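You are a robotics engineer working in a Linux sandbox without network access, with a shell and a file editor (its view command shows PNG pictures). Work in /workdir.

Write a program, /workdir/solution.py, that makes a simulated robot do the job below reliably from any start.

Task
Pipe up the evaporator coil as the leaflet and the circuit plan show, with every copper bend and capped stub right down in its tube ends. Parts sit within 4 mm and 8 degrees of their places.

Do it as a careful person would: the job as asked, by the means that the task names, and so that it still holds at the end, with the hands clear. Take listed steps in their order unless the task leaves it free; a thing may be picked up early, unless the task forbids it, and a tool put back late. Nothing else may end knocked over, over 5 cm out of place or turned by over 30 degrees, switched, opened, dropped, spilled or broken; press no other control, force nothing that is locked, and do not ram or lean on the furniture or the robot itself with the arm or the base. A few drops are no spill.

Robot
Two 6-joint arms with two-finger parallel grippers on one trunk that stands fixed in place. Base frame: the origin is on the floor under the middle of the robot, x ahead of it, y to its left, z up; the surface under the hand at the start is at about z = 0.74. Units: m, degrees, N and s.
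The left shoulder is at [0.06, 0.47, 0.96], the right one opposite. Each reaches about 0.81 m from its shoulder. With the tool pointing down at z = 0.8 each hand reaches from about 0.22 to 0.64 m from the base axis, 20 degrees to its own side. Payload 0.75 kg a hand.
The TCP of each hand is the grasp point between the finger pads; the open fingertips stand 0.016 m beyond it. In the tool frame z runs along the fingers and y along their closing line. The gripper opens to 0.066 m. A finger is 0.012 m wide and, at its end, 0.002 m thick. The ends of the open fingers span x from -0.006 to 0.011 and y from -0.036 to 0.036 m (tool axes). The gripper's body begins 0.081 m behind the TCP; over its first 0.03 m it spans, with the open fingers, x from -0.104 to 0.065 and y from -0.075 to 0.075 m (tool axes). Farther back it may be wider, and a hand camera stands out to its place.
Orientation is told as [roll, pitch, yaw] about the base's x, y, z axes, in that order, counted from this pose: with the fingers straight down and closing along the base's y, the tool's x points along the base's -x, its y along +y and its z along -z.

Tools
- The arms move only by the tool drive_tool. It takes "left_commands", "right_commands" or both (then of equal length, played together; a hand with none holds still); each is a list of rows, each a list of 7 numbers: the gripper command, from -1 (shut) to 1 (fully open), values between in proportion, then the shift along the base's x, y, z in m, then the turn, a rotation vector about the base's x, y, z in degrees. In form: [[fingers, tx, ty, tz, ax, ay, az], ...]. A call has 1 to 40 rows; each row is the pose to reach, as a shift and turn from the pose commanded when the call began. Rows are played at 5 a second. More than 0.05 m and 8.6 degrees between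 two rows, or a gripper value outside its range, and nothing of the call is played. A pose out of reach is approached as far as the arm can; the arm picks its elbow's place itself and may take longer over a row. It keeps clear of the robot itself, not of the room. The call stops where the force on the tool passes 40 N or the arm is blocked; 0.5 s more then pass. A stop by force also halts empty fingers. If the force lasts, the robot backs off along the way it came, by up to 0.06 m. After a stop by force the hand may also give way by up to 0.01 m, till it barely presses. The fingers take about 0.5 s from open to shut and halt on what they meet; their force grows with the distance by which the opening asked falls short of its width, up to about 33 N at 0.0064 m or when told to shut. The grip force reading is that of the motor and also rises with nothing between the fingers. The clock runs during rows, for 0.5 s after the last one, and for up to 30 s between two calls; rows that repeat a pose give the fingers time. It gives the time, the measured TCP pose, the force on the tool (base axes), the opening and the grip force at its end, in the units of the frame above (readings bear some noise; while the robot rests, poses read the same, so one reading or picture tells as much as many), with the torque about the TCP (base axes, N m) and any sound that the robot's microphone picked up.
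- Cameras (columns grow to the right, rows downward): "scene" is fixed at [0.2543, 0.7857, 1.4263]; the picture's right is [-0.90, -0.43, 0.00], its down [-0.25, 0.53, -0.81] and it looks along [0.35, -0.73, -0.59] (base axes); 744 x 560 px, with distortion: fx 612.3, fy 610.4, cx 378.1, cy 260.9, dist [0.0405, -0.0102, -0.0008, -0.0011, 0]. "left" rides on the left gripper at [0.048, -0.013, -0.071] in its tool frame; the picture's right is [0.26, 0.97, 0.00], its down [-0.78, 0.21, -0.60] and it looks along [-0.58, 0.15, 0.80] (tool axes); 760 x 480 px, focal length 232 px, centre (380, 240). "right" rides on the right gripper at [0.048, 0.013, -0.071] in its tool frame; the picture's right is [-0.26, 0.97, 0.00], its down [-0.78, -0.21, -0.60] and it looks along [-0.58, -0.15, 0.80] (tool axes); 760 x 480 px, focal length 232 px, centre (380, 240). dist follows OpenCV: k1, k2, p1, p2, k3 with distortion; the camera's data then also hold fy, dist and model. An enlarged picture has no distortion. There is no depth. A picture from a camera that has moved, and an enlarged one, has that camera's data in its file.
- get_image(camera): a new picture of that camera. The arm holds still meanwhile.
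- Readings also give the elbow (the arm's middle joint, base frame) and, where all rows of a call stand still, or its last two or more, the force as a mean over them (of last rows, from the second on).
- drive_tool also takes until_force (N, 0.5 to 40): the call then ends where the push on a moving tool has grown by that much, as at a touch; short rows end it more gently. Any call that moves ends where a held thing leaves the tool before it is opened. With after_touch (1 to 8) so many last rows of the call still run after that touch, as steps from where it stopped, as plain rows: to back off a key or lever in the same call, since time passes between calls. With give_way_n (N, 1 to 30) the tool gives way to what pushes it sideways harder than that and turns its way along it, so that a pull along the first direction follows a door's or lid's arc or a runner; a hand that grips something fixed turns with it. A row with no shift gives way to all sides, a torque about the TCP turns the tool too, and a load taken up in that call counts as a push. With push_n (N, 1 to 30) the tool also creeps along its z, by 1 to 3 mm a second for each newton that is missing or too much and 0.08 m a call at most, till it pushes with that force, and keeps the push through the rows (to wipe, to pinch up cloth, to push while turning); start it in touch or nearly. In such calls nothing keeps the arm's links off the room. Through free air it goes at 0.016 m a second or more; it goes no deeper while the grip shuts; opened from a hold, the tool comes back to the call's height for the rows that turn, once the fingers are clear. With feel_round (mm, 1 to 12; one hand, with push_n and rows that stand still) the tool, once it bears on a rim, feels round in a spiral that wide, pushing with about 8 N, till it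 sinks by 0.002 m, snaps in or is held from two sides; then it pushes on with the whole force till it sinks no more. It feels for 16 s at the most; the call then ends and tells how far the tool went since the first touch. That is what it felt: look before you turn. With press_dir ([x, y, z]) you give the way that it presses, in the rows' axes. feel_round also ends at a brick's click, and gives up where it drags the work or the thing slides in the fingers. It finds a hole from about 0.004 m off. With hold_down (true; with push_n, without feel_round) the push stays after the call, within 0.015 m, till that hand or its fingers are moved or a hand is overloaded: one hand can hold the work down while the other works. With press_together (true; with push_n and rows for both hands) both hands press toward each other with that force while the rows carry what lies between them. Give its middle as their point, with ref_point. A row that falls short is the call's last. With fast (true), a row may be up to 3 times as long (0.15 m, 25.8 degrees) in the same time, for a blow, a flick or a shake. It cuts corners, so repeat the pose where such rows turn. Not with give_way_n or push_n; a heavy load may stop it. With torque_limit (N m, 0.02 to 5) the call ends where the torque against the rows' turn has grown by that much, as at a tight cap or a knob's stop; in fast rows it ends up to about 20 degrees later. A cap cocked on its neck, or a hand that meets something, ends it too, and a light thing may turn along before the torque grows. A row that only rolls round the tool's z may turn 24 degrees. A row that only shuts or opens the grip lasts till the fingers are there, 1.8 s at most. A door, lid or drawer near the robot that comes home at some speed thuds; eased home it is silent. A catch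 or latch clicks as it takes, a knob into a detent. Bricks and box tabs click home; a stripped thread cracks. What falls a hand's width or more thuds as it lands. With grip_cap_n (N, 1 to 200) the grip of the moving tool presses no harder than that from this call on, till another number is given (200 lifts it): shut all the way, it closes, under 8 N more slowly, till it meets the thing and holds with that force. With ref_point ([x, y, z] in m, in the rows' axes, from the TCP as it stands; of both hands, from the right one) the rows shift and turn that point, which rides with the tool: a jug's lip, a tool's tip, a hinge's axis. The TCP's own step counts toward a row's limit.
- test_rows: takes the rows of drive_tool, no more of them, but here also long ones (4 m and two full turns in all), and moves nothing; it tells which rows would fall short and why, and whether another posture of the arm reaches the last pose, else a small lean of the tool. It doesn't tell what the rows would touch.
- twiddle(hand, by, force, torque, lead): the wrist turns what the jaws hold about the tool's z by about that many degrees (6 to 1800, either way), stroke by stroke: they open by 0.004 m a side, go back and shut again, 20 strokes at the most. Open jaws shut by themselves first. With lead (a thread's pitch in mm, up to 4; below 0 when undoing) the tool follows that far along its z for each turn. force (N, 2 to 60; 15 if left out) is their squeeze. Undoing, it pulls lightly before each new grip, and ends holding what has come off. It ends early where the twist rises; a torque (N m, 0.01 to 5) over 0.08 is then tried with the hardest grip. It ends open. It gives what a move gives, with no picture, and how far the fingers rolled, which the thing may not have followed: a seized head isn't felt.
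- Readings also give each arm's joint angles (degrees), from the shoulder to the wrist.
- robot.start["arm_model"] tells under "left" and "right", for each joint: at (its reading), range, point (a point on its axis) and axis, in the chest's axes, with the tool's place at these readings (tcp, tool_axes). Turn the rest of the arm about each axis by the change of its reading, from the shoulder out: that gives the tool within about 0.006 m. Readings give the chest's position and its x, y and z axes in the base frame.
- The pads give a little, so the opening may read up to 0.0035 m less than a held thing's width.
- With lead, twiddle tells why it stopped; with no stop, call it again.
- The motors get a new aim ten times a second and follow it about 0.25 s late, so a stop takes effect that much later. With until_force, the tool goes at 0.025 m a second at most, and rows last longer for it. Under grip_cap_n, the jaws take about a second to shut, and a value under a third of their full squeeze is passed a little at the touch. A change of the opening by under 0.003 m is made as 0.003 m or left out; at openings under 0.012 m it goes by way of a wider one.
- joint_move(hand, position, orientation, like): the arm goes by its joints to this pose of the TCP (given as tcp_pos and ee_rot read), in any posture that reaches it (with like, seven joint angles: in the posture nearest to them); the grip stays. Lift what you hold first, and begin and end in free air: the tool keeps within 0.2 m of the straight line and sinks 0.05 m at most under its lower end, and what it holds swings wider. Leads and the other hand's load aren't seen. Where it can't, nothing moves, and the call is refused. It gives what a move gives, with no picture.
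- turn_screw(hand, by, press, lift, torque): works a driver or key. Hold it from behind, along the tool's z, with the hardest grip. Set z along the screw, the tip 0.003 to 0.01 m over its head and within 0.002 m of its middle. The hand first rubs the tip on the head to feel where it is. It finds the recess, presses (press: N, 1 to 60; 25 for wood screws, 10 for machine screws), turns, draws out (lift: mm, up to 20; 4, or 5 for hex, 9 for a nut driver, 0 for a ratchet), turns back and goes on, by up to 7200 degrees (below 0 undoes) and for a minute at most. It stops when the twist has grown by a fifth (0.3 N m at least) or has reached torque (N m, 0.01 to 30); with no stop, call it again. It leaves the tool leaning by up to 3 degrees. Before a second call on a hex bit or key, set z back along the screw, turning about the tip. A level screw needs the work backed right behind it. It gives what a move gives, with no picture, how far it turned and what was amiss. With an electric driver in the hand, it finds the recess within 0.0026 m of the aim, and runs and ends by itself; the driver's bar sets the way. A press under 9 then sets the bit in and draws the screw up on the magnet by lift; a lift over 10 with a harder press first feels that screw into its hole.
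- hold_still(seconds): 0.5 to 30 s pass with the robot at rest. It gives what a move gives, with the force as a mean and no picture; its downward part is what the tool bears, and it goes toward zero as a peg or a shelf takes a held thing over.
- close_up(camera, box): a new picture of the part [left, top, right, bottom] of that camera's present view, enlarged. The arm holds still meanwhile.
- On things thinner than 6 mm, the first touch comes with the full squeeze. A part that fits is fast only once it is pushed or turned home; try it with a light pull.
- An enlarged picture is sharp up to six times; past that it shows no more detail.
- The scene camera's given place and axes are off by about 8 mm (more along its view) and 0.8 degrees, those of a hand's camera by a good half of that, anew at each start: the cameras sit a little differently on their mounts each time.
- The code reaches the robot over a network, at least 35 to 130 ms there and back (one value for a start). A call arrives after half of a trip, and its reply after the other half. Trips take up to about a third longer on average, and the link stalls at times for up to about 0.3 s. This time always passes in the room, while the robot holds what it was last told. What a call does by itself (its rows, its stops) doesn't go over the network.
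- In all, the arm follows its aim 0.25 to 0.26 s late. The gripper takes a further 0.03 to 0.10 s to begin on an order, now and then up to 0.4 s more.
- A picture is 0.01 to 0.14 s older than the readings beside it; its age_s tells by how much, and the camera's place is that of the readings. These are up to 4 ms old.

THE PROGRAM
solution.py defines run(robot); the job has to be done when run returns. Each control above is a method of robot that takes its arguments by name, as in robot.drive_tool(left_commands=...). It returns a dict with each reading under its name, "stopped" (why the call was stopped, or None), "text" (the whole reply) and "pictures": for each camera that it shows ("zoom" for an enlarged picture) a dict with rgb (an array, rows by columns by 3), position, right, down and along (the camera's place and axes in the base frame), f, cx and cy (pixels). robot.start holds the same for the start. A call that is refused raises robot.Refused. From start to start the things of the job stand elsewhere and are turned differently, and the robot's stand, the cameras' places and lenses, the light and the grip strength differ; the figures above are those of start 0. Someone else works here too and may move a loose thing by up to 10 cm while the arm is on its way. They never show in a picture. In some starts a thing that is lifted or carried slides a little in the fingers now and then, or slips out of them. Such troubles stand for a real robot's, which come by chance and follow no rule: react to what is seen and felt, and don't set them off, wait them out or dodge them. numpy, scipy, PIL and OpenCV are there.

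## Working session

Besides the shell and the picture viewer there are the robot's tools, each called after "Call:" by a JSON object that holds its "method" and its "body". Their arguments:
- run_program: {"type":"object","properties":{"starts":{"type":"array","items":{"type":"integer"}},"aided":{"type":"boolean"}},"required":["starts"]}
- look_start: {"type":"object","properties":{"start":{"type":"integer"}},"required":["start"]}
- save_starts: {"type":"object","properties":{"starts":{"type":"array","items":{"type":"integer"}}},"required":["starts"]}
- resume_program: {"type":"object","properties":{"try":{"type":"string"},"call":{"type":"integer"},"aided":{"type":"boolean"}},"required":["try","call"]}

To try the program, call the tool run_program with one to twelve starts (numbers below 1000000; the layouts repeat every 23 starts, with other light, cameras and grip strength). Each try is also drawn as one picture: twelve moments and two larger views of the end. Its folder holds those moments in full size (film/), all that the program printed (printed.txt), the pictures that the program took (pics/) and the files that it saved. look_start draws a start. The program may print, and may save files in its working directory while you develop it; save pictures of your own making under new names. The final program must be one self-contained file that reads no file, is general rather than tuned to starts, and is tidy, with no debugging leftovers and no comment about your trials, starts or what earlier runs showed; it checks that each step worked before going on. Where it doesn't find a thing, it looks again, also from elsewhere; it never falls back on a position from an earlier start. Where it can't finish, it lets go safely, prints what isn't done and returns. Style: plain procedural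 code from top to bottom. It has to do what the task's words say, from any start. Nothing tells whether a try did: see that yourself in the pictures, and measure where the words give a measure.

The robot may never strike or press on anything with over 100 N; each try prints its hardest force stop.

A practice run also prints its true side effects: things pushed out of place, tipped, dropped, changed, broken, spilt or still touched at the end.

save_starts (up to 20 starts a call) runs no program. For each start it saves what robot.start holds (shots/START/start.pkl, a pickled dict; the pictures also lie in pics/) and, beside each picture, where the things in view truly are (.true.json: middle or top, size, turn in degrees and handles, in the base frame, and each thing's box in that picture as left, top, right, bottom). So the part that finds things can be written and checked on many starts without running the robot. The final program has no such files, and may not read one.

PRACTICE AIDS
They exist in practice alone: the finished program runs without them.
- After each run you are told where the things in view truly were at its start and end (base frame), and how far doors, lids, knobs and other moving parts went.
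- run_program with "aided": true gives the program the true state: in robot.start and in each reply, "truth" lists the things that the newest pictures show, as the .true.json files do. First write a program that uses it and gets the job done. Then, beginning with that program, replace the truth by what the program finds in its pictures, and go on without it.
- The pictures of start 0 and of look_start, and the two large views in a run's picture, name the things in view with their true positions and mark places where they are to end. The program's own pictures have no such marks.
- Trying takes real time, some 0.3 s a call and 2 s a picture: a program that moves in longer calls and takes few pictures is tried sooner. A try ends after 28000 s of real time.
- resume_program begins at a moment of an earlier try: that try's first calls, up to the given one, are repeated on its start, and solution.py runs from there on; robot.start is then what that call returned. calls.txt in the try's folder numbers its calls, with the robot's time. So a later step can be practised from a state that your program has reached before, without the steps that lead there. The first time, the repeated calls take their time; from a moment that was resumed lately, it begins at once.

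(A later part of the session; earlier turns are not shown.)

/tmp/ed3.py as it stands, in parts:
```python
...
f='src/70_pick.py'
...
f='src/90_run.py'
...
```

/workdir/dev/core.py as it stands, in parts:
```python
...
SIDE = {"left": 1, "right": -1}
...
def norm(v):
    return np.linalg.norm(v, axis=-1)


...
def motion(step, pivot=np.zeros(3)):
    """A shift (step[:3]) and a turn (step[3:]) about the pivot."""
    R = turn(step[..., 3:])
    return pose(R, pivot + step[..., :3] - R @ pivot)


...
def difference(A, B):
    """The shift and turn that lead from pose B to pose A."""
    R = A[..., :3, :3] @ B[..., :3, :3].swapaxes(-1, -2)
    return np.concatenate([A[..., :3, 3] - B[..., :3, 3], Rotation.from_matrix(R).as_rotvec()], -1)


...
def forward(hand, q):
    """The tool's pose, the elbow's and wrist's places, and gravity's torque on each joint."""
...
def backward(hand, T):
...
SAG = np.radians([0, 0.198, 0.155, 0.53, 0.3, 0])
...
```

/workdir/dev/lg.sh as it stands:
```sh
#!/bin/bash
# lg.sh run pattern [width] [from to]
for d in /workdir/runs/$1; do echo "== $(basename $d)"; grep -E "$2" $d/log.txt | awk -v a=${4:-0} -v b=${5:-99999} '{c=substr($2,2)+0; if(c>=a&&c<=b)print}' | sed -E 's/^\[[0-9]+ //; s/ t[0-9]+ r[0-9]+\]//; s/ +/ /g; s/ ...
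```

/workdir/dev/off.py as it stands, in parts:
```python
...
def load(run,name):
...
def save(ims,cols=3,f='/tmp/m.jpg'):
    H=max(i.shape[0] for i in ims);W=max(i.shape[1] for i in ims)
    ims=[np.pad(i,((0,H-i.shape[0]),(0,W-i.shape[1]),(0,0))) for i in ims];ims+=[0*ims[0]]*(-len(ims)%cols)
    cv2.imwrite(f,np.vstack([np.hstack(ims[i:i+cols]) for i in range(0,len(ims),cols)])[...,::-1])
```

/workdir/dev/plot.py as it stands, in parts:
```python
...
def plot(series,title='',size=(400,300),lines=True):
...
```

View /tmp/m.jpg

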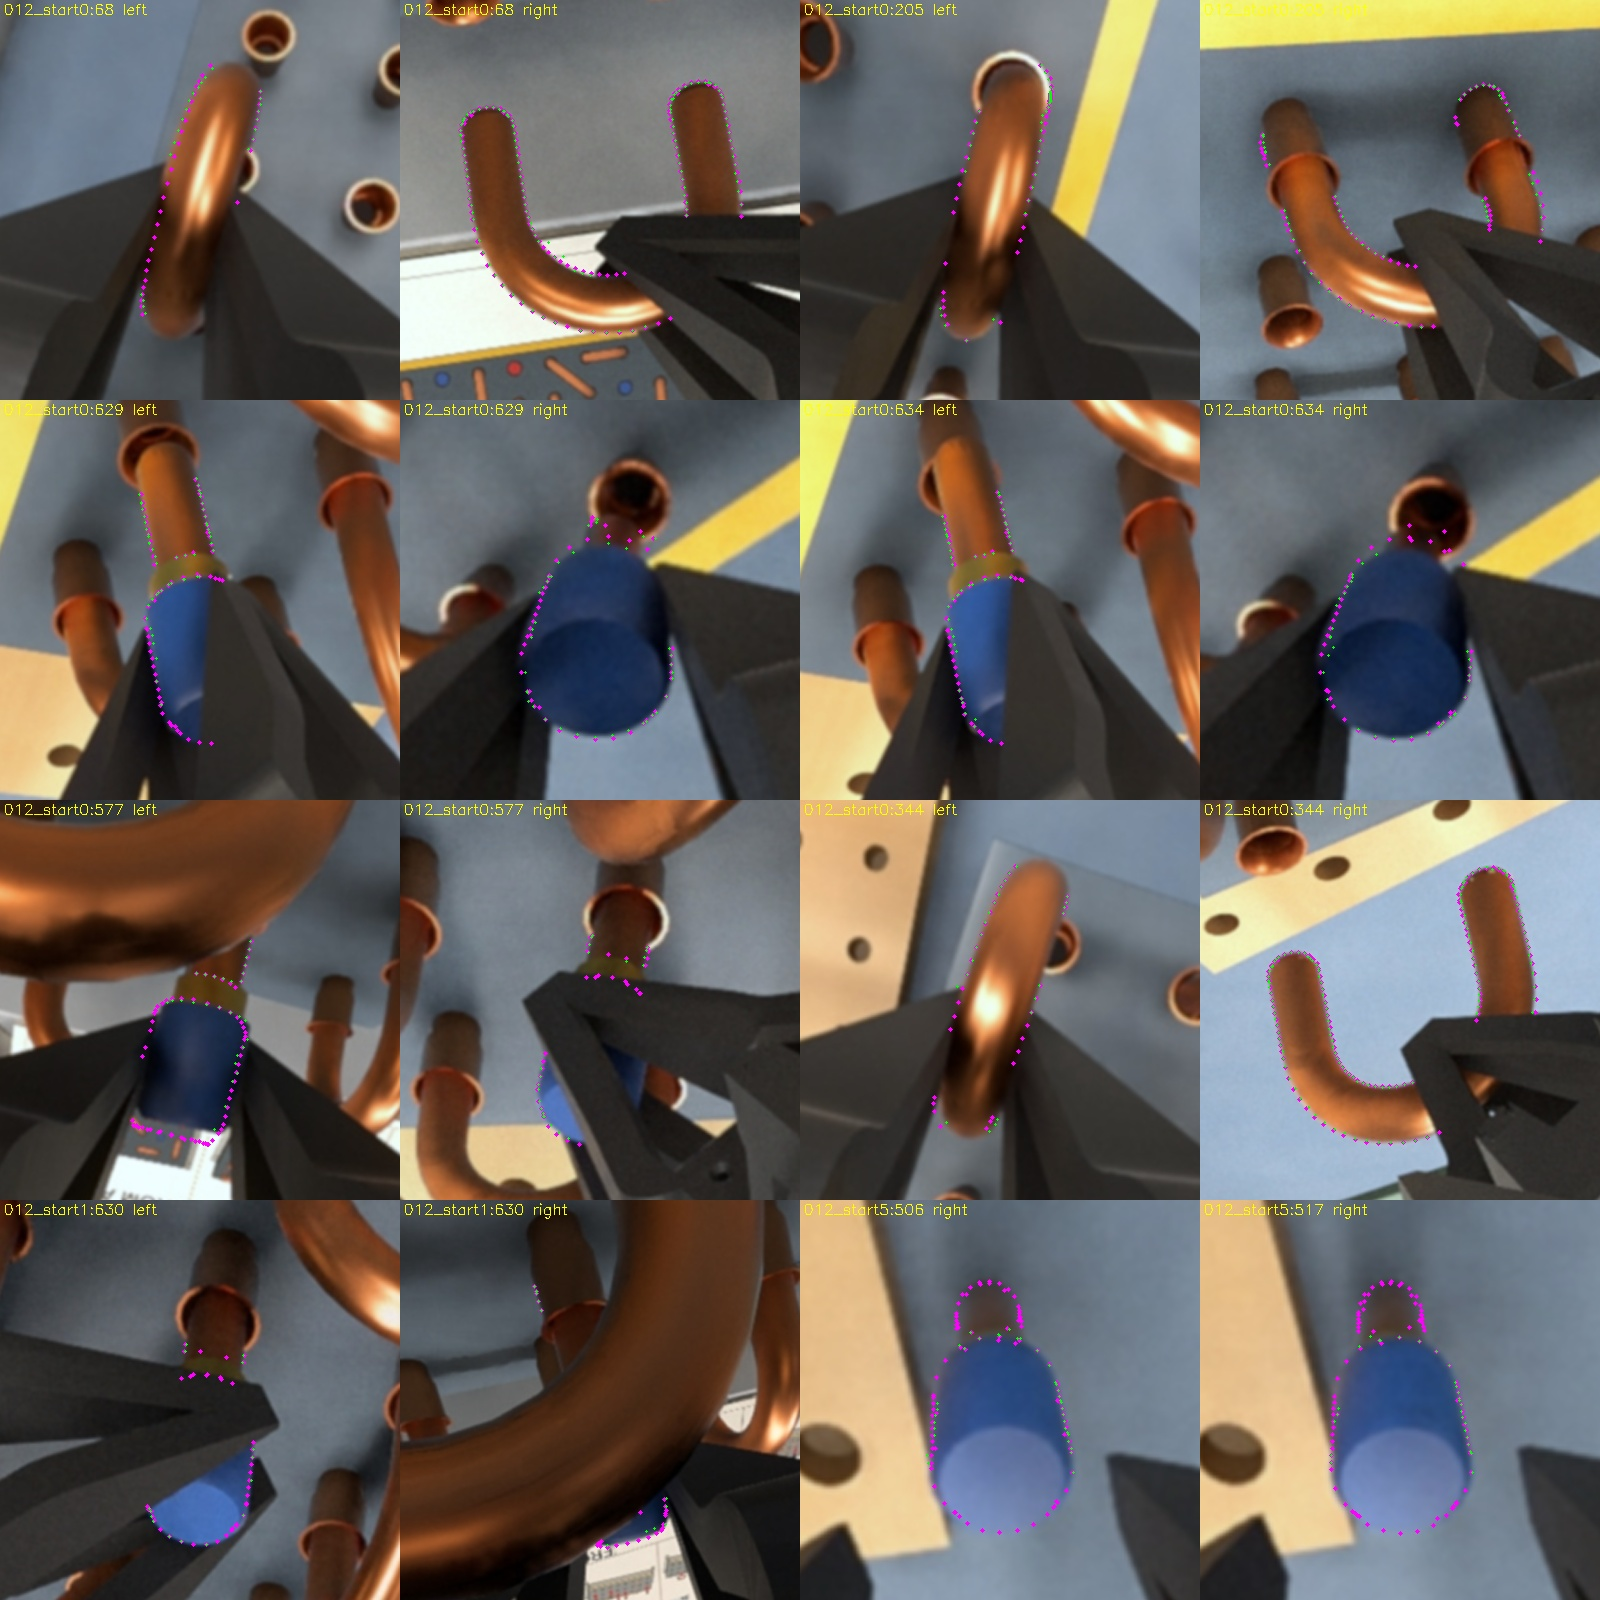

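```bash
cd /workdir && dev/lg.sh 012_start0 "move|MEAS|press|travel" 130 606 641; dev/lg.sh 012_start0 "move|MEAS" 130 518 530; cat dev/t3.py
```

```text
== 012_start0
c606 move right err [0.4 0.2 -1.1 -0 0.4 0.5] F [0.1 -0.6 -6.2] open 0.0195
c609 travel right [509 -142 943] q [38 39 55 -5 84 -118] err [0.4 -0.9 0.1 -0.3 -0.2 -0.1]
c611 travel left [427 -16 1088] q [-55 29 51 3 64 28] err [0.5 1.2 -0.9 0.3 0.1 -0]
c613 MEAS 83 0.84 off 0.7 z 37.6 tilt 0.4 grip [3.2 -2.8 52.5] TRUE d [-11 -8 -1] tilt 0 foot 0.89
c614 move right err [0.2 -0.2 1.2 0.2 0.1 -0.2] F [0.9 0.0 3.1] open 0.0192
c615 move right err [1.1 0.3 0.7 0.2 0.1 -0.2] F [2.0 -0.1 3.5] open 0.0192
c617 MEAS 76 0.85 off 2.1 z 17.3 tilt 2.2 grip [3 -2.6 52.9] TRUE d [-10 -8 -0] tilt 1 foot 0.87
c618 move right err [-0.6 -0.5 -0.9 -0.1 -0.1 0] F [0.0 1.8 -5.2] open 0.0192
c619 move right err [-0.7 -0.5 -0.6 -0.1 0.2 0.1] F [-2.2 -1.3 1.9] open 0.0192
c621 MEAS 77 0.84 off 2.4 z 16.3 tilt 2.3 grip [2.7 -2.5 53.3] TRUE d [-11 -7 -0] tilt 2 foot 0.869
c622 move right err [0.2 0.5 -0.6 -0.1 -0.1 0.2] F [-12.0 -7.6 -2.5] open 0.0192
c623 move right err [-1.1 0.1 -1 -0.1 0.2 0.3] F [-8.1 -5.4 -0.3] open 0.0192
c625 MEAS 75 0.79 off 2.7 z 14.6 tilt 2.1 grip [2.9 -3.1 53.1] TRUE d [-12 -6 -1] tilt 4 foot 0.866
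c626 move right err [0.1 0.2 0.6 -0.2 0.1 -0.1] F [0.2 1.2 -5.5] open 0.0192
c627 move right err [0.2 -0 1.5 -0 -0.1 -0.1] F [13.0 11.2 1.1] open 0.0192
c629 MEAS 77 0.82 off 1.4 z 19.4 tilt 2.3 grip [2.7 -2.5 53.7] TRUE d [-12 -6 1] tilt 6 foot 0.871
c630 move right err [-0.4 0.3 -0.1 -0.3 -0.1 -0.1] F [-1.7 0.8 3.5] open 0.0192
c631 move right err [0.5 0.7 2.2 -0 -0.2 0] F [3.5 3.0 8.0] open 0.0192
c632 press right 3 err [1.7 0.1 4.8 0.4 -0.5 -0.2] F [-2.2 -0.7 10.0] open 0.0192
c634 MEAS 66 0.80 off 2.5 z 11.2 tilt 1.0 grip [2.7 -2.8 53.8] TRUE d [-12 -5 1] tilt 9 foot 0.863
c635 press right 5 err [6.5 -3.7 9.1 0.4 -1 -0.7] F [8.2 4.1 14.3] open 0.0192
c636 press right 10 err [7 -4.2 8.2 0.7 -1.4 -0.8] F [7.8 1.6 19.6] open 0.0192
c637 press right 14 err [6.9 -4.4 8.1 0.7 -1.3 -0.8] F [0.2 -3.5 19.3] open 0.0192
c638 press right 19 err [7.8 -5.8 6.7 0.4 -1.3 -0.9] F [2.7 -1.8 21.9] open 0.0195
c639 press right 0 err [3.4 -5.2 -5 -0.6 0.4 -0.5] F [0.5 -0.6 -3.5] open 0.0195
c641 MEAS 55 0.76 off 3.0 z 9.7 tilt 23.7 grip [5.6 -7 45.6] TRUE d [-14 -4 1] tilt 32 foot 0.859
== 012_start0
c518 MEAS 157 0.90 off 2.2 z 38.0 tilt 5.0 grip [-5.5 1.2 62.4] TRUE d [-11 -8 1] tilt 4 foot 0.89
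c519 move right err [-0.4 -0.9 -2.3 -0.3 -0 -0] F [2.7 2.0 2.6] open 0.0095
c520 move right err [0.2 0.1 1.3 0.1 -0.1 0.1] F [1.4 1.3 3.4] open 0.0095
c522 MEAS 133 0.91 off 1.7 z 17.4 tilt 1.5 grip [-5.9 1 63.1] TRUE d [-11 -9 3] tilt 2 foot 0.872
c523 move right err [0.9 -1.1 0.6 -0 -0.4 -0] F [-15.6 -9.2 -2.3] open 0.0095
c524 move right err [-2.1 -0.7 -5.3 -0.4 0.6 -0.2] F [-15.9 -8.8 -3.8] open 0.0095
c526 MEAS 130 0.96 off 2.9 z 11.8 tilt 0.9 grip [-5.2 1 63.3] TRUE d [-11 -9 2] tilt 1 foot 0.867
c527 move right err [0.7 0.5 2.1 0.2 0 -0.1] F [11.5 5.0 -2.1] open 0.0095
c528 move right err [0.5 -0 -0 0.1 -0 -0.2] F [18.3 8.8 1.1] open 0.0095
c530 MEAS 133 0.92 off 0.8 z 16.5 tilt 0.4 grip [-5.4 1 63.4] TRUE d [-11 -8 3] tilt 1 foot 0.872
exec(open('/workdir/dev/t2.py').read().split('cat=lambda')[0])
for d in DATA:
    h=d['h'];T=forward(h,d['q1'])[0]
    d['J']=np.stack([difference(forward(h,d['q1']+1e-5*e)[0],T)/1e-5 for e in np.eye(6)],-1)
    d['T']=T;d['small']=np.degrees(norm(d['q1']-d['q0']))<15
    w,l=d['way'],d['load']
    d['y']=difference(T,forward(h,d['c']+SAG*l-w*(FRICTION+FRICTION_PER_LOAD*np.abs(l)))[0])
    O=np.zeros((len(w),6,6));O[:,:3,:3]=np.eye(3);O[:,3:,3:]=T[:,:3,:3]
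    d['H']=np.concatenate([O,d['J']*(-w*(FRICTION+FRICTION_PER_LOAD*np.abs(l)))[:,None],d['J']*(SAG*l)[:,None],d['J']*-w[:,None],d['J']],-1)
Wt=MM*[1,1,1,3,3,3]
H=np.concatenate([d['H'] for d in DATA]);y=np.concatenate([d['y'] for d in DATA])
sg=np.r_[spread(.003,.5),[.3]*12,np.radians([.1]*6),np.radians([1e-4]*6)]
x0=least_squares(lambda z:np.r_[((H@(z*sg)-y)*Wt).ravel(),z],np.zeros(30),loss='soft_l1').x*sg
print(x0[:6]*MM,'fric',np.degrees(FRICTION*(1+x0[6:12])+x0[18:24]).round(3).tolist(),np.degrees(FRICTION_PER_LOAD*(1+x0[6:12])).round(3).tolist(),'sag',np.degrees(SAG*(1+x0[12:18])).round(3).tolist())
def ev(p,show=False):
    p=np.exp(p);E=[];S=[]
    for d in DATA:
        x=x0.copy();P=np.diag(np.r_[spread(.0005,.1)*p[0],[p[1]]*6,[p[2]]*6,[1e-9]*12]**2)
        for Hk,yk,J,sm in zip(d['H'],d['y'],d['J'],d['small']):
            P[:6,:6]+=np.diag((spread(.0003,.06)*p[3])**2)
            e=yk-Hk@x;E.append(norm(e[:3])*1e3);S.append(sm)
            R=J@J.T*np.radians(p[4])**2*(1 if sm else p[6])+np.diag((spread(.0003,.1)*p[5])**2)
            K=P@Hk.T@inv(Hk@P@Hk.T+R);x=x+K@e;P=P-K@Hk@P
    E,S=np.array(E),np.array(S)
    if show: print(p,'small',np.percentile(E[S],[50,80,95]),'big',np.percentile(E[~S],[50,80,95]))
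    return E[S].mean()+.3*E[~S].mean()
ev(np.log([1e-5]*4+[.1,1,1]),1)
p=np.log([1,.15,.1,.5,.1,1,2]);ev(p,1)
r=minimize(ev,p,method='Nelder-Mead',options=dict(maxfev=400,initial_simplex=np.r_[[p],p+np.eye(7)*.7]));ev(r.x,1)
```

```bash
cd /workdir && cat dev/plot.py | head -20; cat > dev/t4.py <<'EOF'
import sys;sys.path.insert(0,'/workdir/dev')
from off import *
def jac(h,q):
    T=forward(h,q)[0];return np.stack([difference(forward(h,q+1e-5*e)[0],T)/1e-5 for e in np.eye(6)],-1)
DATA=[]
for run in sorted(glob.glob('/workdir/runs/'+sys.argv[1])):
    M=pickle.load(open(run+'/moves.pkl','rb'))
    for h in SIDE:
        L=[m for m in M if m['hand']==h];C=forward(h,L[0]['c0'])[0];cs=[]
        for m in L:
            d=difference(forward(h,m['c'][-1])[0],forward(h,m['c0'])[0]);C=motion(d,C[:3,3])@C;cs.append(backward(h,C))
        d=dict(run=run[-10:],h=h,raw=np.array(cs),c=np.array([m['c'][-1] for m in L]),goal=np.array([m.get('goal',m['q1']) for m in L]),**{k:np.array([m[k] for m in L]) for k in L[0] if k not in('c','goal','hand')})
        d['J']=jac(h,d['q1']);d['load']=forward(h,d['q1'])[3];d['tau']=np.einsum('nij,ni->nj',d['J'],np.c_[d['F'],d.get('M',0*d['F'])]);DATA.append(d)
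if __name__=='__main__':
  np.set_printoptions(precision=3)
  for d in DATA:
    ok=d['kind']=='free';out=[]
    for j in range(3):
        y=np.degrees(d['q1']-d['raw'])[ok,j];A=np.c_[d['tau'][ok,j],d['load'][ok,j],np.ones(ok.sum())];x=np.linalg.lstsq(A,y,rcond=None)[0];r=y-A@x
        out+=[x,'sd %.3f dsd %.3f |'%(r.std(),np.median(np.abs(np.diff(r))))]
    print(d['run'],d['h'],*out)
EOF
python3 dev/t4.py '012*'
```

```text
import numpy as np, cv2
COL=[(220,0,0),(0,130,0),(0,0,230),(200,120,0),(150,0,150),(0,150,150)]
def plot(series,title='',size=(400,300),lines=True):
    W,H=size;im=np.full((H,W,3),255,np.uint8)
    xs=np.concatenate([np.asarray(s[0],float) for s in series]);ys=np.concatenate([np.asarray(s[1],float) for s in series])
    x0,x1,y0,y1=xs.min(),xs.max()+1e-9,ys.min(),ys.max()+1e-9
    P=lambda x,y:(int(45+(x-x0)/(x1-x0)*(W-55)),int(H-20-(y-y0)/(y1-y0)*(H-40)))
    for t in np.linspace(0,1,5):
        y=y0+t*(y1-y0);cv2.line(im,P(x0,y),P(x1,y),(220,220,220));cv2.putText(im,f'{y:.2f}',(0,P(x0,y)[1]),0,.38,(0,0,0))
        x=x0+t*(x1-x0);cv2.line(im,P(x,y0),P(x,y1),(220,220,220));cv2.putText(im,f'{x:.1f}',(P(x,y0)[0]-20,H-4),0,.38,(0,0,0))
    for k,(x,y) in enumerate(series):
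        pts=[P(a,b) for a,b in zip(x,y)]
        for i,p in enumerate(pts):
            cv2.circle(im,p,2,COL[k%6],-1)
            if i and lines: cv2.line(im,pts[i-1],p,COL[k%6])
    cv2.putText(im,title,(50,14),0,.45,(0,0,0))
    return im
012_start0 left [ 0.002  0.    -0.727] sd 1.600 dsd 0.176 | [ 0.12   0.376 -1.797] sd 5.572 dsd 1.171 | [ -0.061  11.201 -29.069] sd 10.701 dsd 2.161 |
012_start0 right [0.186 0.    0.23 ] sd 0.425 dsd 0.237 | [0.175 0.148 0.66 ] sd 0.858 dsd 0.812 | [ 0.144  0.186 -0.981] sd 0.831 dsd 0.345 |
012_start1 left [ 0.021  0.    -0.117] sd 0.379 dsd 0.348 | [0.204 0.056 0.752] sd 0.616 dsd 0.684 | [ 0.173  0.273 -0.493] sd 0.415 dsd 0.328 |
012_start1 right [0.077 0.    0.016] sd 0.302 dsd 0.153 | [0.226 0.119 0.551] sd 0.713 dsd 0.671 | [0.156 0.067 0.033] sd 0.692 dsd 0.292 |
012_start5 left [0.164 0.    0.071] sd 0.313 dsd 0.188 | [0.201 0.036 0.692] sd 0.615 dsd 0.647 | [ 0.159  0.294 -0.339] sd 0.313 dsd 0.279 |
012_start5 right [0.01  0.    0.079] sd 0.330 dsd 0.369 | [0.138 0.025 1.   ] sd 0.629 dsd 0.634 | [ 0.146  0.189 -0.075] sd 0.351 dsd 0.320 |
012_start9 left [0.056 0.    0.151] sd 0.250 dsd 0.228 | [0.189 0.043 0.721] sd 0.662 dsd 0.620 | [ 0.172 -0.206  1.407] sd 0.405 dsd 0.248 |
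012_start9 right [0.017 0.    0.134] sd 0.254 dsd 0.207 | [0.2   0.072 0.563] sd 0.566 dsd 0.552 | [0.137 0.051 0.555] sd 0.384 dsd 0.364 |
```

```bash
cd /workdir && cat > /tmp/q.py <<'EOF'
import sys;sys.argv=['','012*'];sys.path.insert(0,'/workdir/dev')
from t4 import *
from plot import plot
ims=[]
for d in DATA[1:5:1]:
    ok=d['kind']=='free'
    for j in range(3):
        y=np.degrees(d['q1']-d['c']-SAG*d['load'])[:,j];w=d['way'][:,j]
        ims.append(plot([(d['tau'][ok&(w*s>0),j],y[ok&(w*s>0)]) for s in(1,-1)],d['run']+d['h']+str(j),(500,300),lines=False))
save(ims,3)
EOF
python3 /tmp/q.py
```

```text
(no output)
```

View /tmp/m.jpg

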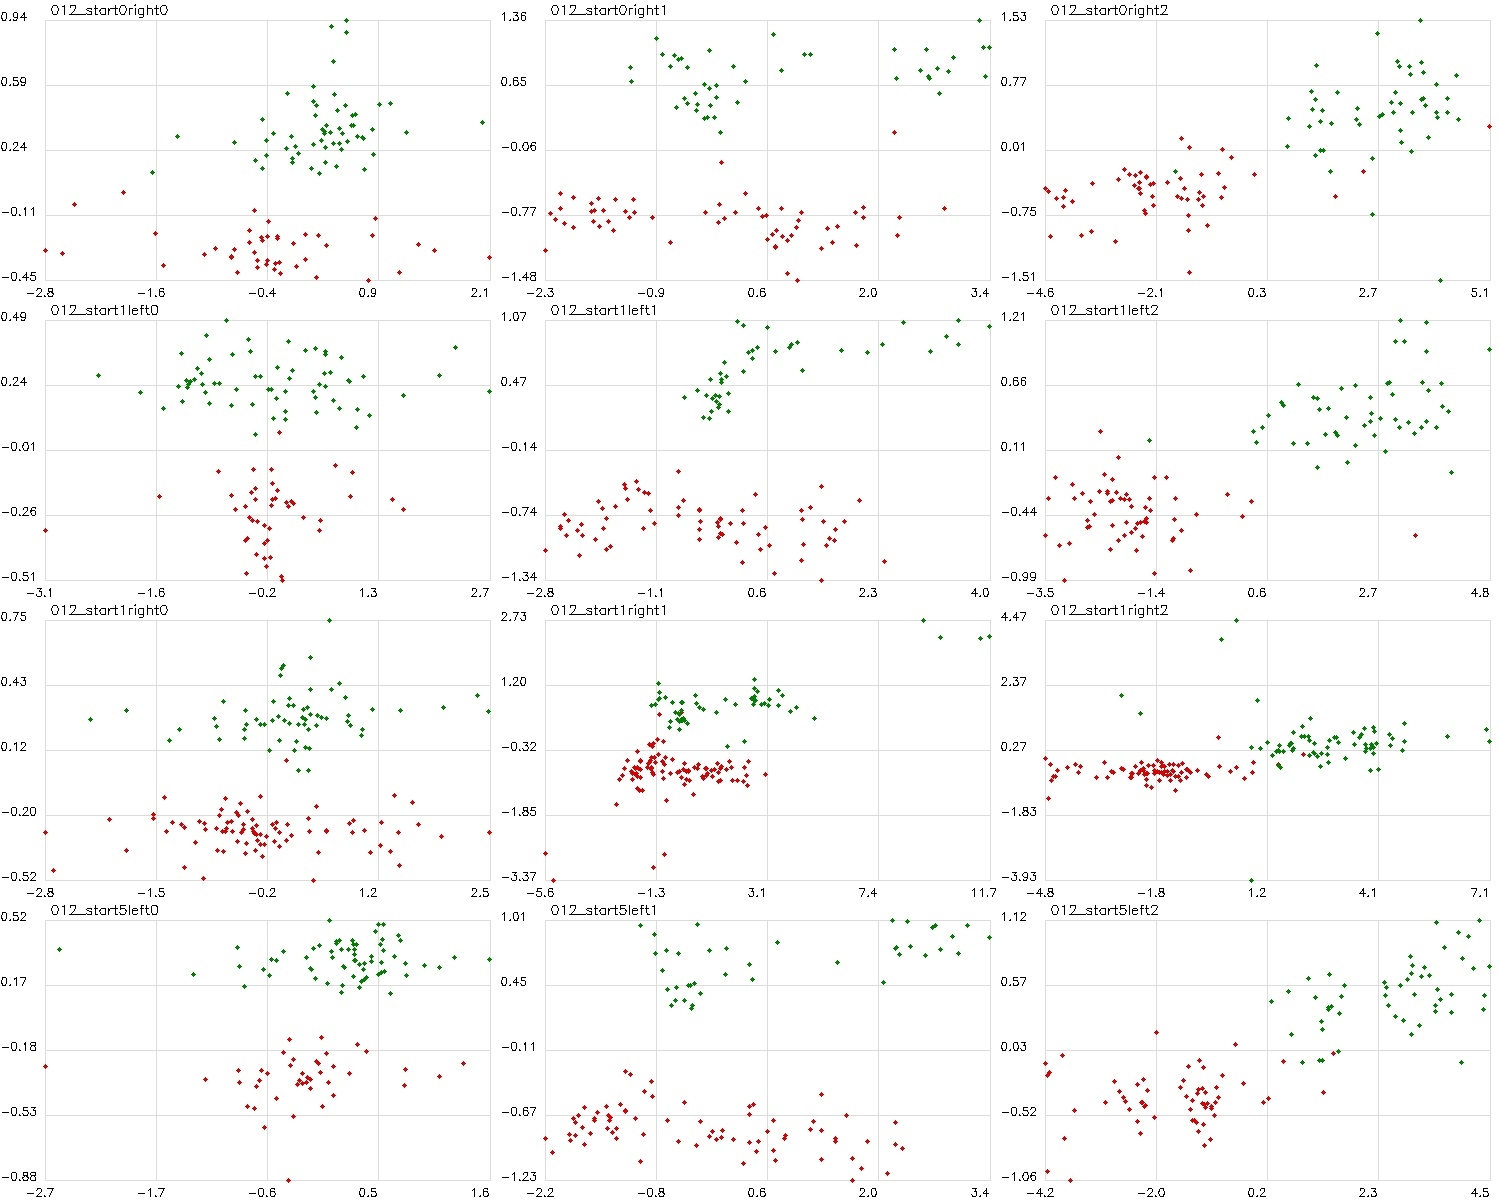

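```bash
cd /workdir && cat > /tmp/q.py <<'EOF'
import sys;sys.argv=['','012*'];sys.path.insert(0,'/workdir/dev')
from t4 import *
from plot import plot
ims=[]
cat=lambda f:np.concatenate([f(d) for d in DATA])
ok=cat(lambda d:(d['kind']=='free')&(np.roll(d['kind'],1)=='free'));dq=np.degrees(cat(lambda d:d['goal']-d['q0']));w=cat(lambda d:d['way']);flip=w!=cat(lambda d:np.roll(d['way'],1,0))
e=np.degrees(cat(lambda d:d['q1']-d['goal']));ok&=norm(dq)<25
for j in range(3):
    ims.append(plot([((dq*w)[ok&(flip[:,j]==f),j].clip(-.3,2.5),(e*w)[ok&(flip[:,j]==f),j].clip(-.8,.8)) for f in(1,0)],'joint %d overshoot red=flip'%j,(600,400),lines=False))
    for d in DATA:
        k=(d['kind']=='free')&(np.roll(d['kind'],1)=='free')&(np.degrees(norm(d['goal']-d['q0']))<25)&(d['way']!=np.roll(d['way'],1,0))[:,j]
        x=np.degrees((d['q1']-d['goal'])*d['way'])[k,j];print('%.2f+-%.2f'%(np.median(x),1.48*np.median(abs(x-np.median(x)))),end='  ')
    print()
for j in range(3):
    ims.append(plot([(np.roll(e,1,0)[ok&(flip[:,j]==f),j].clip(-.8,.8),e[ok&(flip[:,j]==f),j].clip(-.8,.8)) for f in(1,0)],'joint %d err vs previous err'%j,(600,400),lines=False))
save(ims,3)
EOF
python3 /tmp/q.py
```

```text
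-0.10+-0.08  -0.07+-0.05  0.05+-0.07  -0.04+-0.07  -0.07+-0.06  -0.04+-0.08  -0.01+-0.09  0.07+-0.11  
-0.10+-0.16  -0.11+-0.09  -0.02+-0.02  -0.09+-0.18  -0.06+-0.23  0.05+-0.07  -0.17+-0.25  -0.09+-0.10  
-0.15+-0.44  -0.03+-0.23  -0.17+-0.12  -0.00+-0.35  0.08+-0.33  -0.01+-0.21  -0.15+-0.59  -0.12+-0.62  
```

View /tmp/m.jpg

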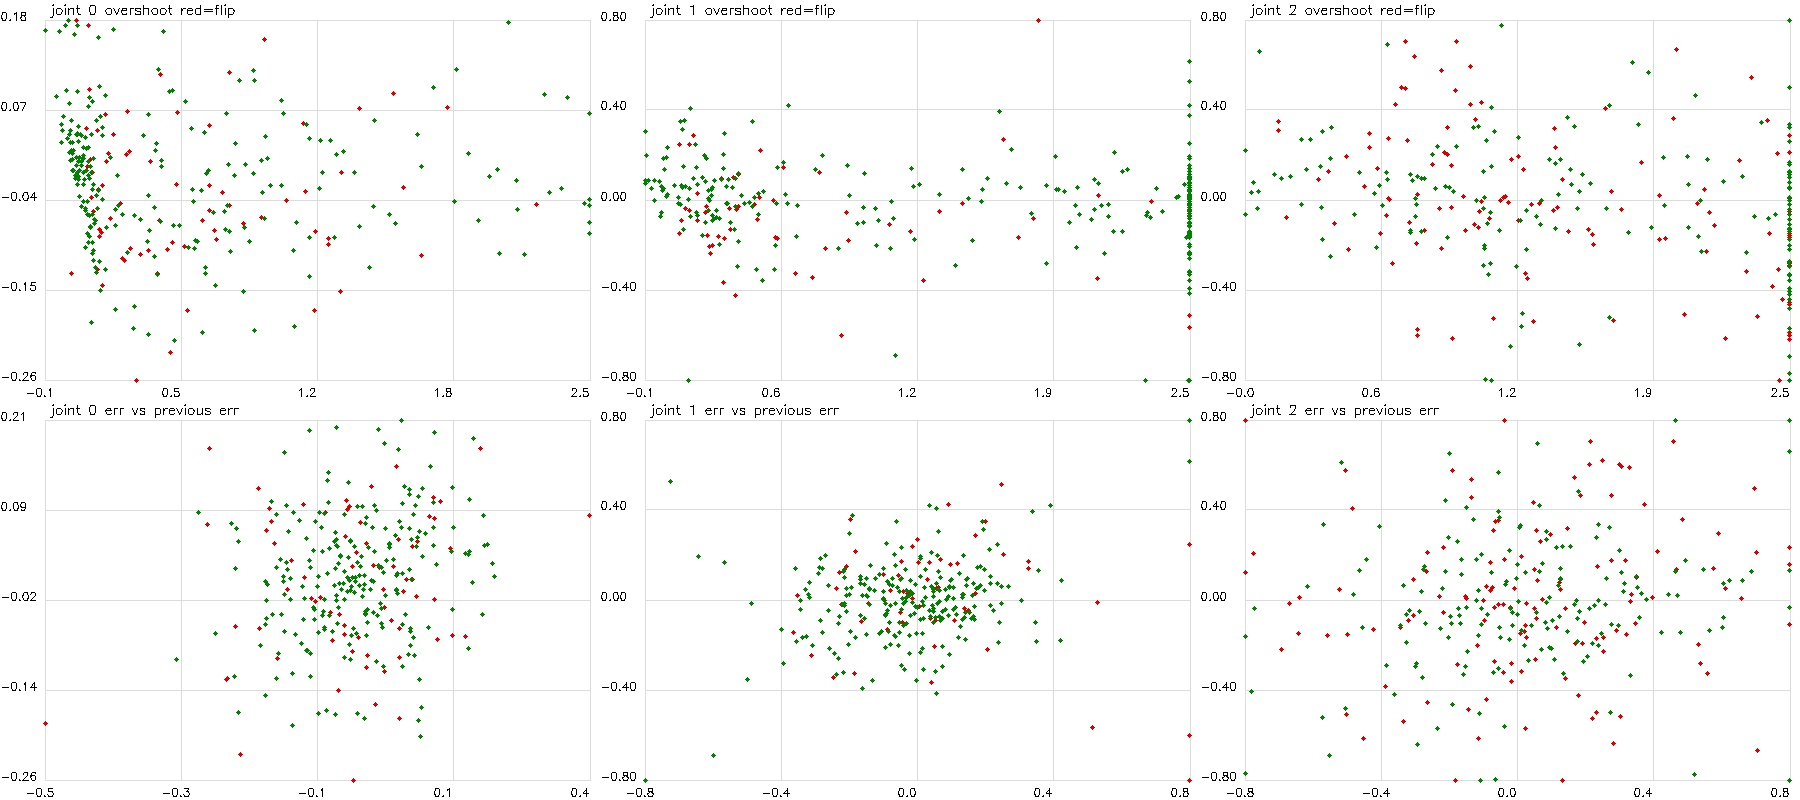

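```bash
cd /workdir && ls && wc -l src/*.py dev/*.py && df -h . | tail -1 && cat src/10_basics.py src/20_shapes.py
```

```text
bak
dev
pics
runs
shots
solution.py
src
start0
   115 src/10_basics.py
   122 src/20_shapes.py
   244 src/30_vision.py
   221 src/40_arm.py
   140 src/50_plan.py
   152 src/60_look.py
   219 src/65_find.py
   335 src/70_pick.py
    49 src/90_run.py
    25 dev/a.py
     9 dev/b.py
    19 dev/base.py
     7 dev/build.py
    28 dev/c.py
  1597 dev/core.py
    22 dev/d.py
    80 dev/debug.py
    26 dev/e.py
     8 dev/e1.py
    59 dev/e2.py
     5 dev/ed.py
    33 dev/f.py
    21 dev/g.py
    27 dev/h.py
    19 dev/i.py
    38 dev/j.py
    57 dev/k.py
    32 dev/kin.py
    99 dev/mock.py
    11 dev/mont.py
    30 dev/off.py
    82 dev/plan0.py
    17 dev/plot.py
    18 dev/show.py
    12 dev/stand.py
    18 dev/t1.py
    23 dev/t2.py
    29 dev/t3.py
    21 dev/t4.py
   214 dev/vis.py
    28 dev/x1.py
    15 dev/x1a.py
    10 dev/x1b.py
    42 dev/x1c.py
    26 dev/x1d.py
    17 dev/x2.py
  4421 total
/dev/vda        252G  2.7G   79G   4% /
"""Pipes up the evaporator coil with the bends and stubs that stand beside it.

The cameras' pictures are matched against outlines of the coil and the parts.
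That gives where everything is, and also how each arm differs from its readings.
Each part is picked, handed to the other arm if need be, measured in the fingers,
lowered into its tube ends and checked. Lengths are in m and angles in radians.
"""
import cv2
import numpy as np
from scipy.linalg import block_diag
from scipy.spatial import cKDTree
from scipy.spatial.transform import Rotation

# ---------------------------------------------------------------- the job

# The circuit plan in the leaflet's order. Tube ends are (row, column), with
# row 2 at the yellow front edge and column 0 on the left.
PLAN = [
    ("short", [(0, 1), (0, 2)]), ("short", [(0, 5), (0, 6)]), ("short", [(2, 1), (2, 2)]),
    ("short", [(0, 4), (1, 4)]), ("short", [(0, 3), (1, 3)]), ("short", [(0, 0), (1, 0)]),
    ("short", [(1, 5), (2, 5)]), ("short", [(1, 7), (2, 7)]),
    ("long", [(1, 2), (2, 3)]), ("long", [(1, 6), (0, 7)]),
    ("blue", [(1, 1)]), ("blue", [(2, 6)]), ("red", [(2, 4)]), ("red", [(2, 0)]),
]
PITCH = 0.05                # between tube ends, and between the bends in a block
SPAN = {"short": PITCH, "long": PITCH * 2 ** 0.5}
TUBE = 0.00635              # radius of the copper tube
LEG = 0.026                 # straight length of a bend's legs
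TABLE = 0.74
MOUTH = 0.865               # height of the tube ends' rims
DEPTH = 0.012               # how far a part goes into a tube end
GRID = np.array([[[(1 - r) * PITCH, (3.5 - c) * PITCH, 0] for c in range(8)] for r in range(3)])
SIDE = {"left": 1, "right": -1}
OTHER = {"left": "right", "right": "left"}
UP = np.array([0.0, 0.0, 1.0])

rng = np.random.default_rng(0)
coil = {"kind": "coil", "T": None}
blocks, parts, last_seen, arms, cameras = [], [], [], {}, {}


class Setback(Exception):
    """A step went wrong; the job goes on from what is then seen."""


# ---------------------------------------------------------------- poses as 4 x 4 matrices

inv = np.linalg.inv


def norm(v):
    return np.linalg.norm(v, axis=-1)


def unit(v):
    return v / np.maximum(norm(v), 1e-12)[..., None]


def ramp(x, zero, one):
    return np.clip((x - zero) / (one - zero), 0, 1)


def turn(vector):
    return Rotation.from_rotvec(vector).as_matrix()


def pose(axes, place):
    T = np.zeros(np.broadcast_shapes(np.shape(axes)[:-2], np.shape(place)[:-1]) + (4, 4))
    T[..., :3, :3], T[..., :3, 3], T[..., 3, 3] = axes, place, 1
    return T


def shift(vector):
    return pose(np.eye(3), vector)


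def raised(T, by):
    return shift(by * UP) @ T


def backed(T, by):
    return T @ shift(-by * UP)


def level(place, yaw):
    return pose(turn(np.multiply.outer(yaw, UP)), place)


def apply(T, points):
    place = T[..., :3, 3] if np.ndim(points) == 1 else T[..., None, :3, 3]
    return points @ T[..., :3, :3].swapaxes(-1, -2) + place


def motion(step, pivot=np.zeros(3)):
    """A shift (step[:3]) and a turn (step[3:]) about the pivot."""
    R = turn(step[..., 3:])
    return pose(R, pivot + step[..., :3] - R @ pivot)


def motion_in(frame, step):
    """A shift and a turn along and about the axes of a frame."""
    return frame @ motion(step) @ inv(frame)


def difference(A, B):
    """The shift and turn that lead from pose B to pose A."""
    R = A[..., :3, :3] @ B[..., :3, :3].swapaxes(-1, -2)
    return np.concatenate([A[..., :3, 3] - B[..., :3, 3], Rotation.from_matrix(R).as_rotvec()], -1)


def spread(place, angle):
    """Standard deviations of a pose, from m and degrees."""
    return np.r_[np.broadcast_to(place, 3), np.radians(np.broadcast_to(angle, 3))]


# ---------------------------------------------------------------- shapes of the things

def tube(centres, axes, radii, rims, colour):
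    """A body made of a chain of circles; those numbered in rims are sharp edges."""
    first = unit(np.cross(axes, [0.36, 0.93, 0.05]))
    angle = np.linspace(0, 2 * np.pi, 20, endpoint=False)[:, None]
    out = first[:, None] * np.cos(angle) + np.cross(axes, first)[:, None] * np.sin(angle)
    rings = centres[:, None] + radii[:, None, None] * out
    return dict(centres=centres, axes=axes, radii=radii, rings=rings, colour=colour,
                edge=rings[rims].reshape(-1, 3),
                tangent=np.cross(axes[rims][:, None], out[rims]).reshape(-1, 3))


def turned(profile, colour, place=np.zeros(3)):
    """An upright round body, from (height, radius) pairs."""
    heights, radii = np.array(profile).T
    return tube(place + np.outer(heights, UP), np.tile(UP, (len(radii), 1)), radii,
                np.arange(len(radii)), colour)


def bend(span):
    """A bend in the x-z plane, its origin midway between its feet."""
    angle = np.r_[0, 0, 0, np.linspace(0, np.pi, 17), np.pi, np.pi, np.pi]
    across, height = span / 2 * np.cos(angle), LEG + span / 2 * np.sin(angle)
    height[:3] = height[:-4:-1] = 0, 0.0016, LEG / 2
    return tube(np.c_[across, 0 * angle, height], np.c_[-np.sin(angle), 0 * angle, np.cos(angle)],
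                TUBE - 0.001 * (height == 0), [0, 1, -2, -1], "copper")


def stub(colour):
    return [turned([(0, TUBE - 0.001), (0.0016, TUBE), (0.013, TUBE), (0.027, TUBE)], "copper"),
            turned([(0.028, 0.0088), (0.033, 0.0088)], "brass"),
            turned([(0.034, 0.009), (0.036, 0.0105), (0.058, 0.0105), (0.062, 0.0085)], colour)]


def slab(low, high, colour):
    corners = np.array([[low[0], low[1]], [high[0], low[1]], [high[0], high[1]], [low[0], high[1]]])
    rings = np.array([np.c_[corners, np.full(4, z)] for z in (low[2], high[2])])
    edge, tangent = [], []
    for a, b in zip(rings.reshape(-1, 3), np.roll(rings, 1, 1).reshape(-1, 3)):
        n = int(norm(b - a) / 0.006)
        edge.append(a + np.outer((np.arange(n) + 0.5) / n, b - a))
        tangent.append(np.tile(unit(b - a), (n, 1)))
    return dict(rings=rings, colour=colour, edge=np.vstack(edge), tangent=np.vstack(tangent))


TUBE_END = [(-0.020, 0.0063), (-0.0165, 0.0063), (-0.013, 0.0074), (-0.003, 0.0074), (0, 0.009)]
COIL_BOX = ([-0.082, -0.21, TABLE - MOUTH], [0.082, 0.21, -0.02])
STAND_BOX = ([0.217, -0.5, TABLE - MOUTH], [0.5, 0.5, 0.3])
BLOCK_BOX = ([-0.052, -0.145, 0], [0.052, 0.145, 0.02])
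BLOCK_SLOTS = shift([[0, (k - 2.5) * PITCH, 0.0075] for k in range(6)])
SHAPES = {
    "short": [bend(SPAN["short"])], "long": [bend(SPAN["long"])], "red": stub("red"), "blue": stub("blue"),
    "block": [slab(*BLOCK_BOX, "wood")],
    "coil": [turned(TUBE_END, "copper", place) for place in GRID.reshape(-1, 3)]
            + [slab([-0.082, -0.21, -0.0201], [-0.070, 0.21, -0.02], "yellow")],
}


def feet(kind):
    return np.outer([0.5, -0.5], [SPAN[kind], 0, 0]) if kind in SPAN else np.zeros((1, 3))


def top(kind):
    return (LEG + SPAN[kind] / 2 + TUBE if kind in SPAN else 0.062) * UP


def middle(part):
    return apply(part["T"], top(part["kind"]) / 2)


def beads(kind):
    """Balls as thick as the tube that together fill a part."""
    if kind in SPAN:
        return SHAPES[kind][0]["centres"]
    cap = [[x, y, z] for x, y in ((0.004, 0), (-0.004, 0), (0, 0.004), (0, -0.004)) for z in (0.041, 0.056)]
    return np.r_[np.outer([0.002, 0.012, 0.022, 0.032], UP), cap]


def seat(ends):
    """The pose of a part that is right down in these tube ends."""
    places = apply(coil["T"], np.array([GRID[end] for end in ends]))
    across = places[0] - places[-1]
    return level(places.mean(0) - DEPTH * UP, np.arctan2(across[1], across[0]))


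def alike(kind, T):
    """The poses in which a part looks as it does at T."""
    count = 2 if kind in SPAN else 18
    return T @ level(np.zeros(3), np.arange(count) * 2 * np.pi / count)


def tilt(part):
    return np.arccos(min(part["T"][2, 2], 1))


def off_centre(part, ends):
    """How far the part's feet are beside the middles of these tube ends, at the most."""
    places, wanted = (apply(T, feet(part["kind"]))[:, :2] for T in (part["T"], seat(ends)))
    return norm(places[:, None] - wanted).min(1).max()


def depth_in(part, ends):
    """How deep the part's higher foot is in these tube ends; not above 0 if it isn't in them."""
    return MOUTH - apply(part["T"], feet(part["kind"]))[:, 2].max() if off_centre(part, ends) < 0.004 else 0


def things():
    return [coil] + blocks + parts


def among(thing, group):
    return any(thing is member for member in group)


def inside_box(points, T, box):
    """Signed distance of points from a box at the pose T."""
    local = apply(inv(T), points)
    beyond = np.maximum(box[0] - local, local - box[1])
    return norm(np.maximum(beyond, 0)) + np.minimum(beyond.max(-1), 0)
```

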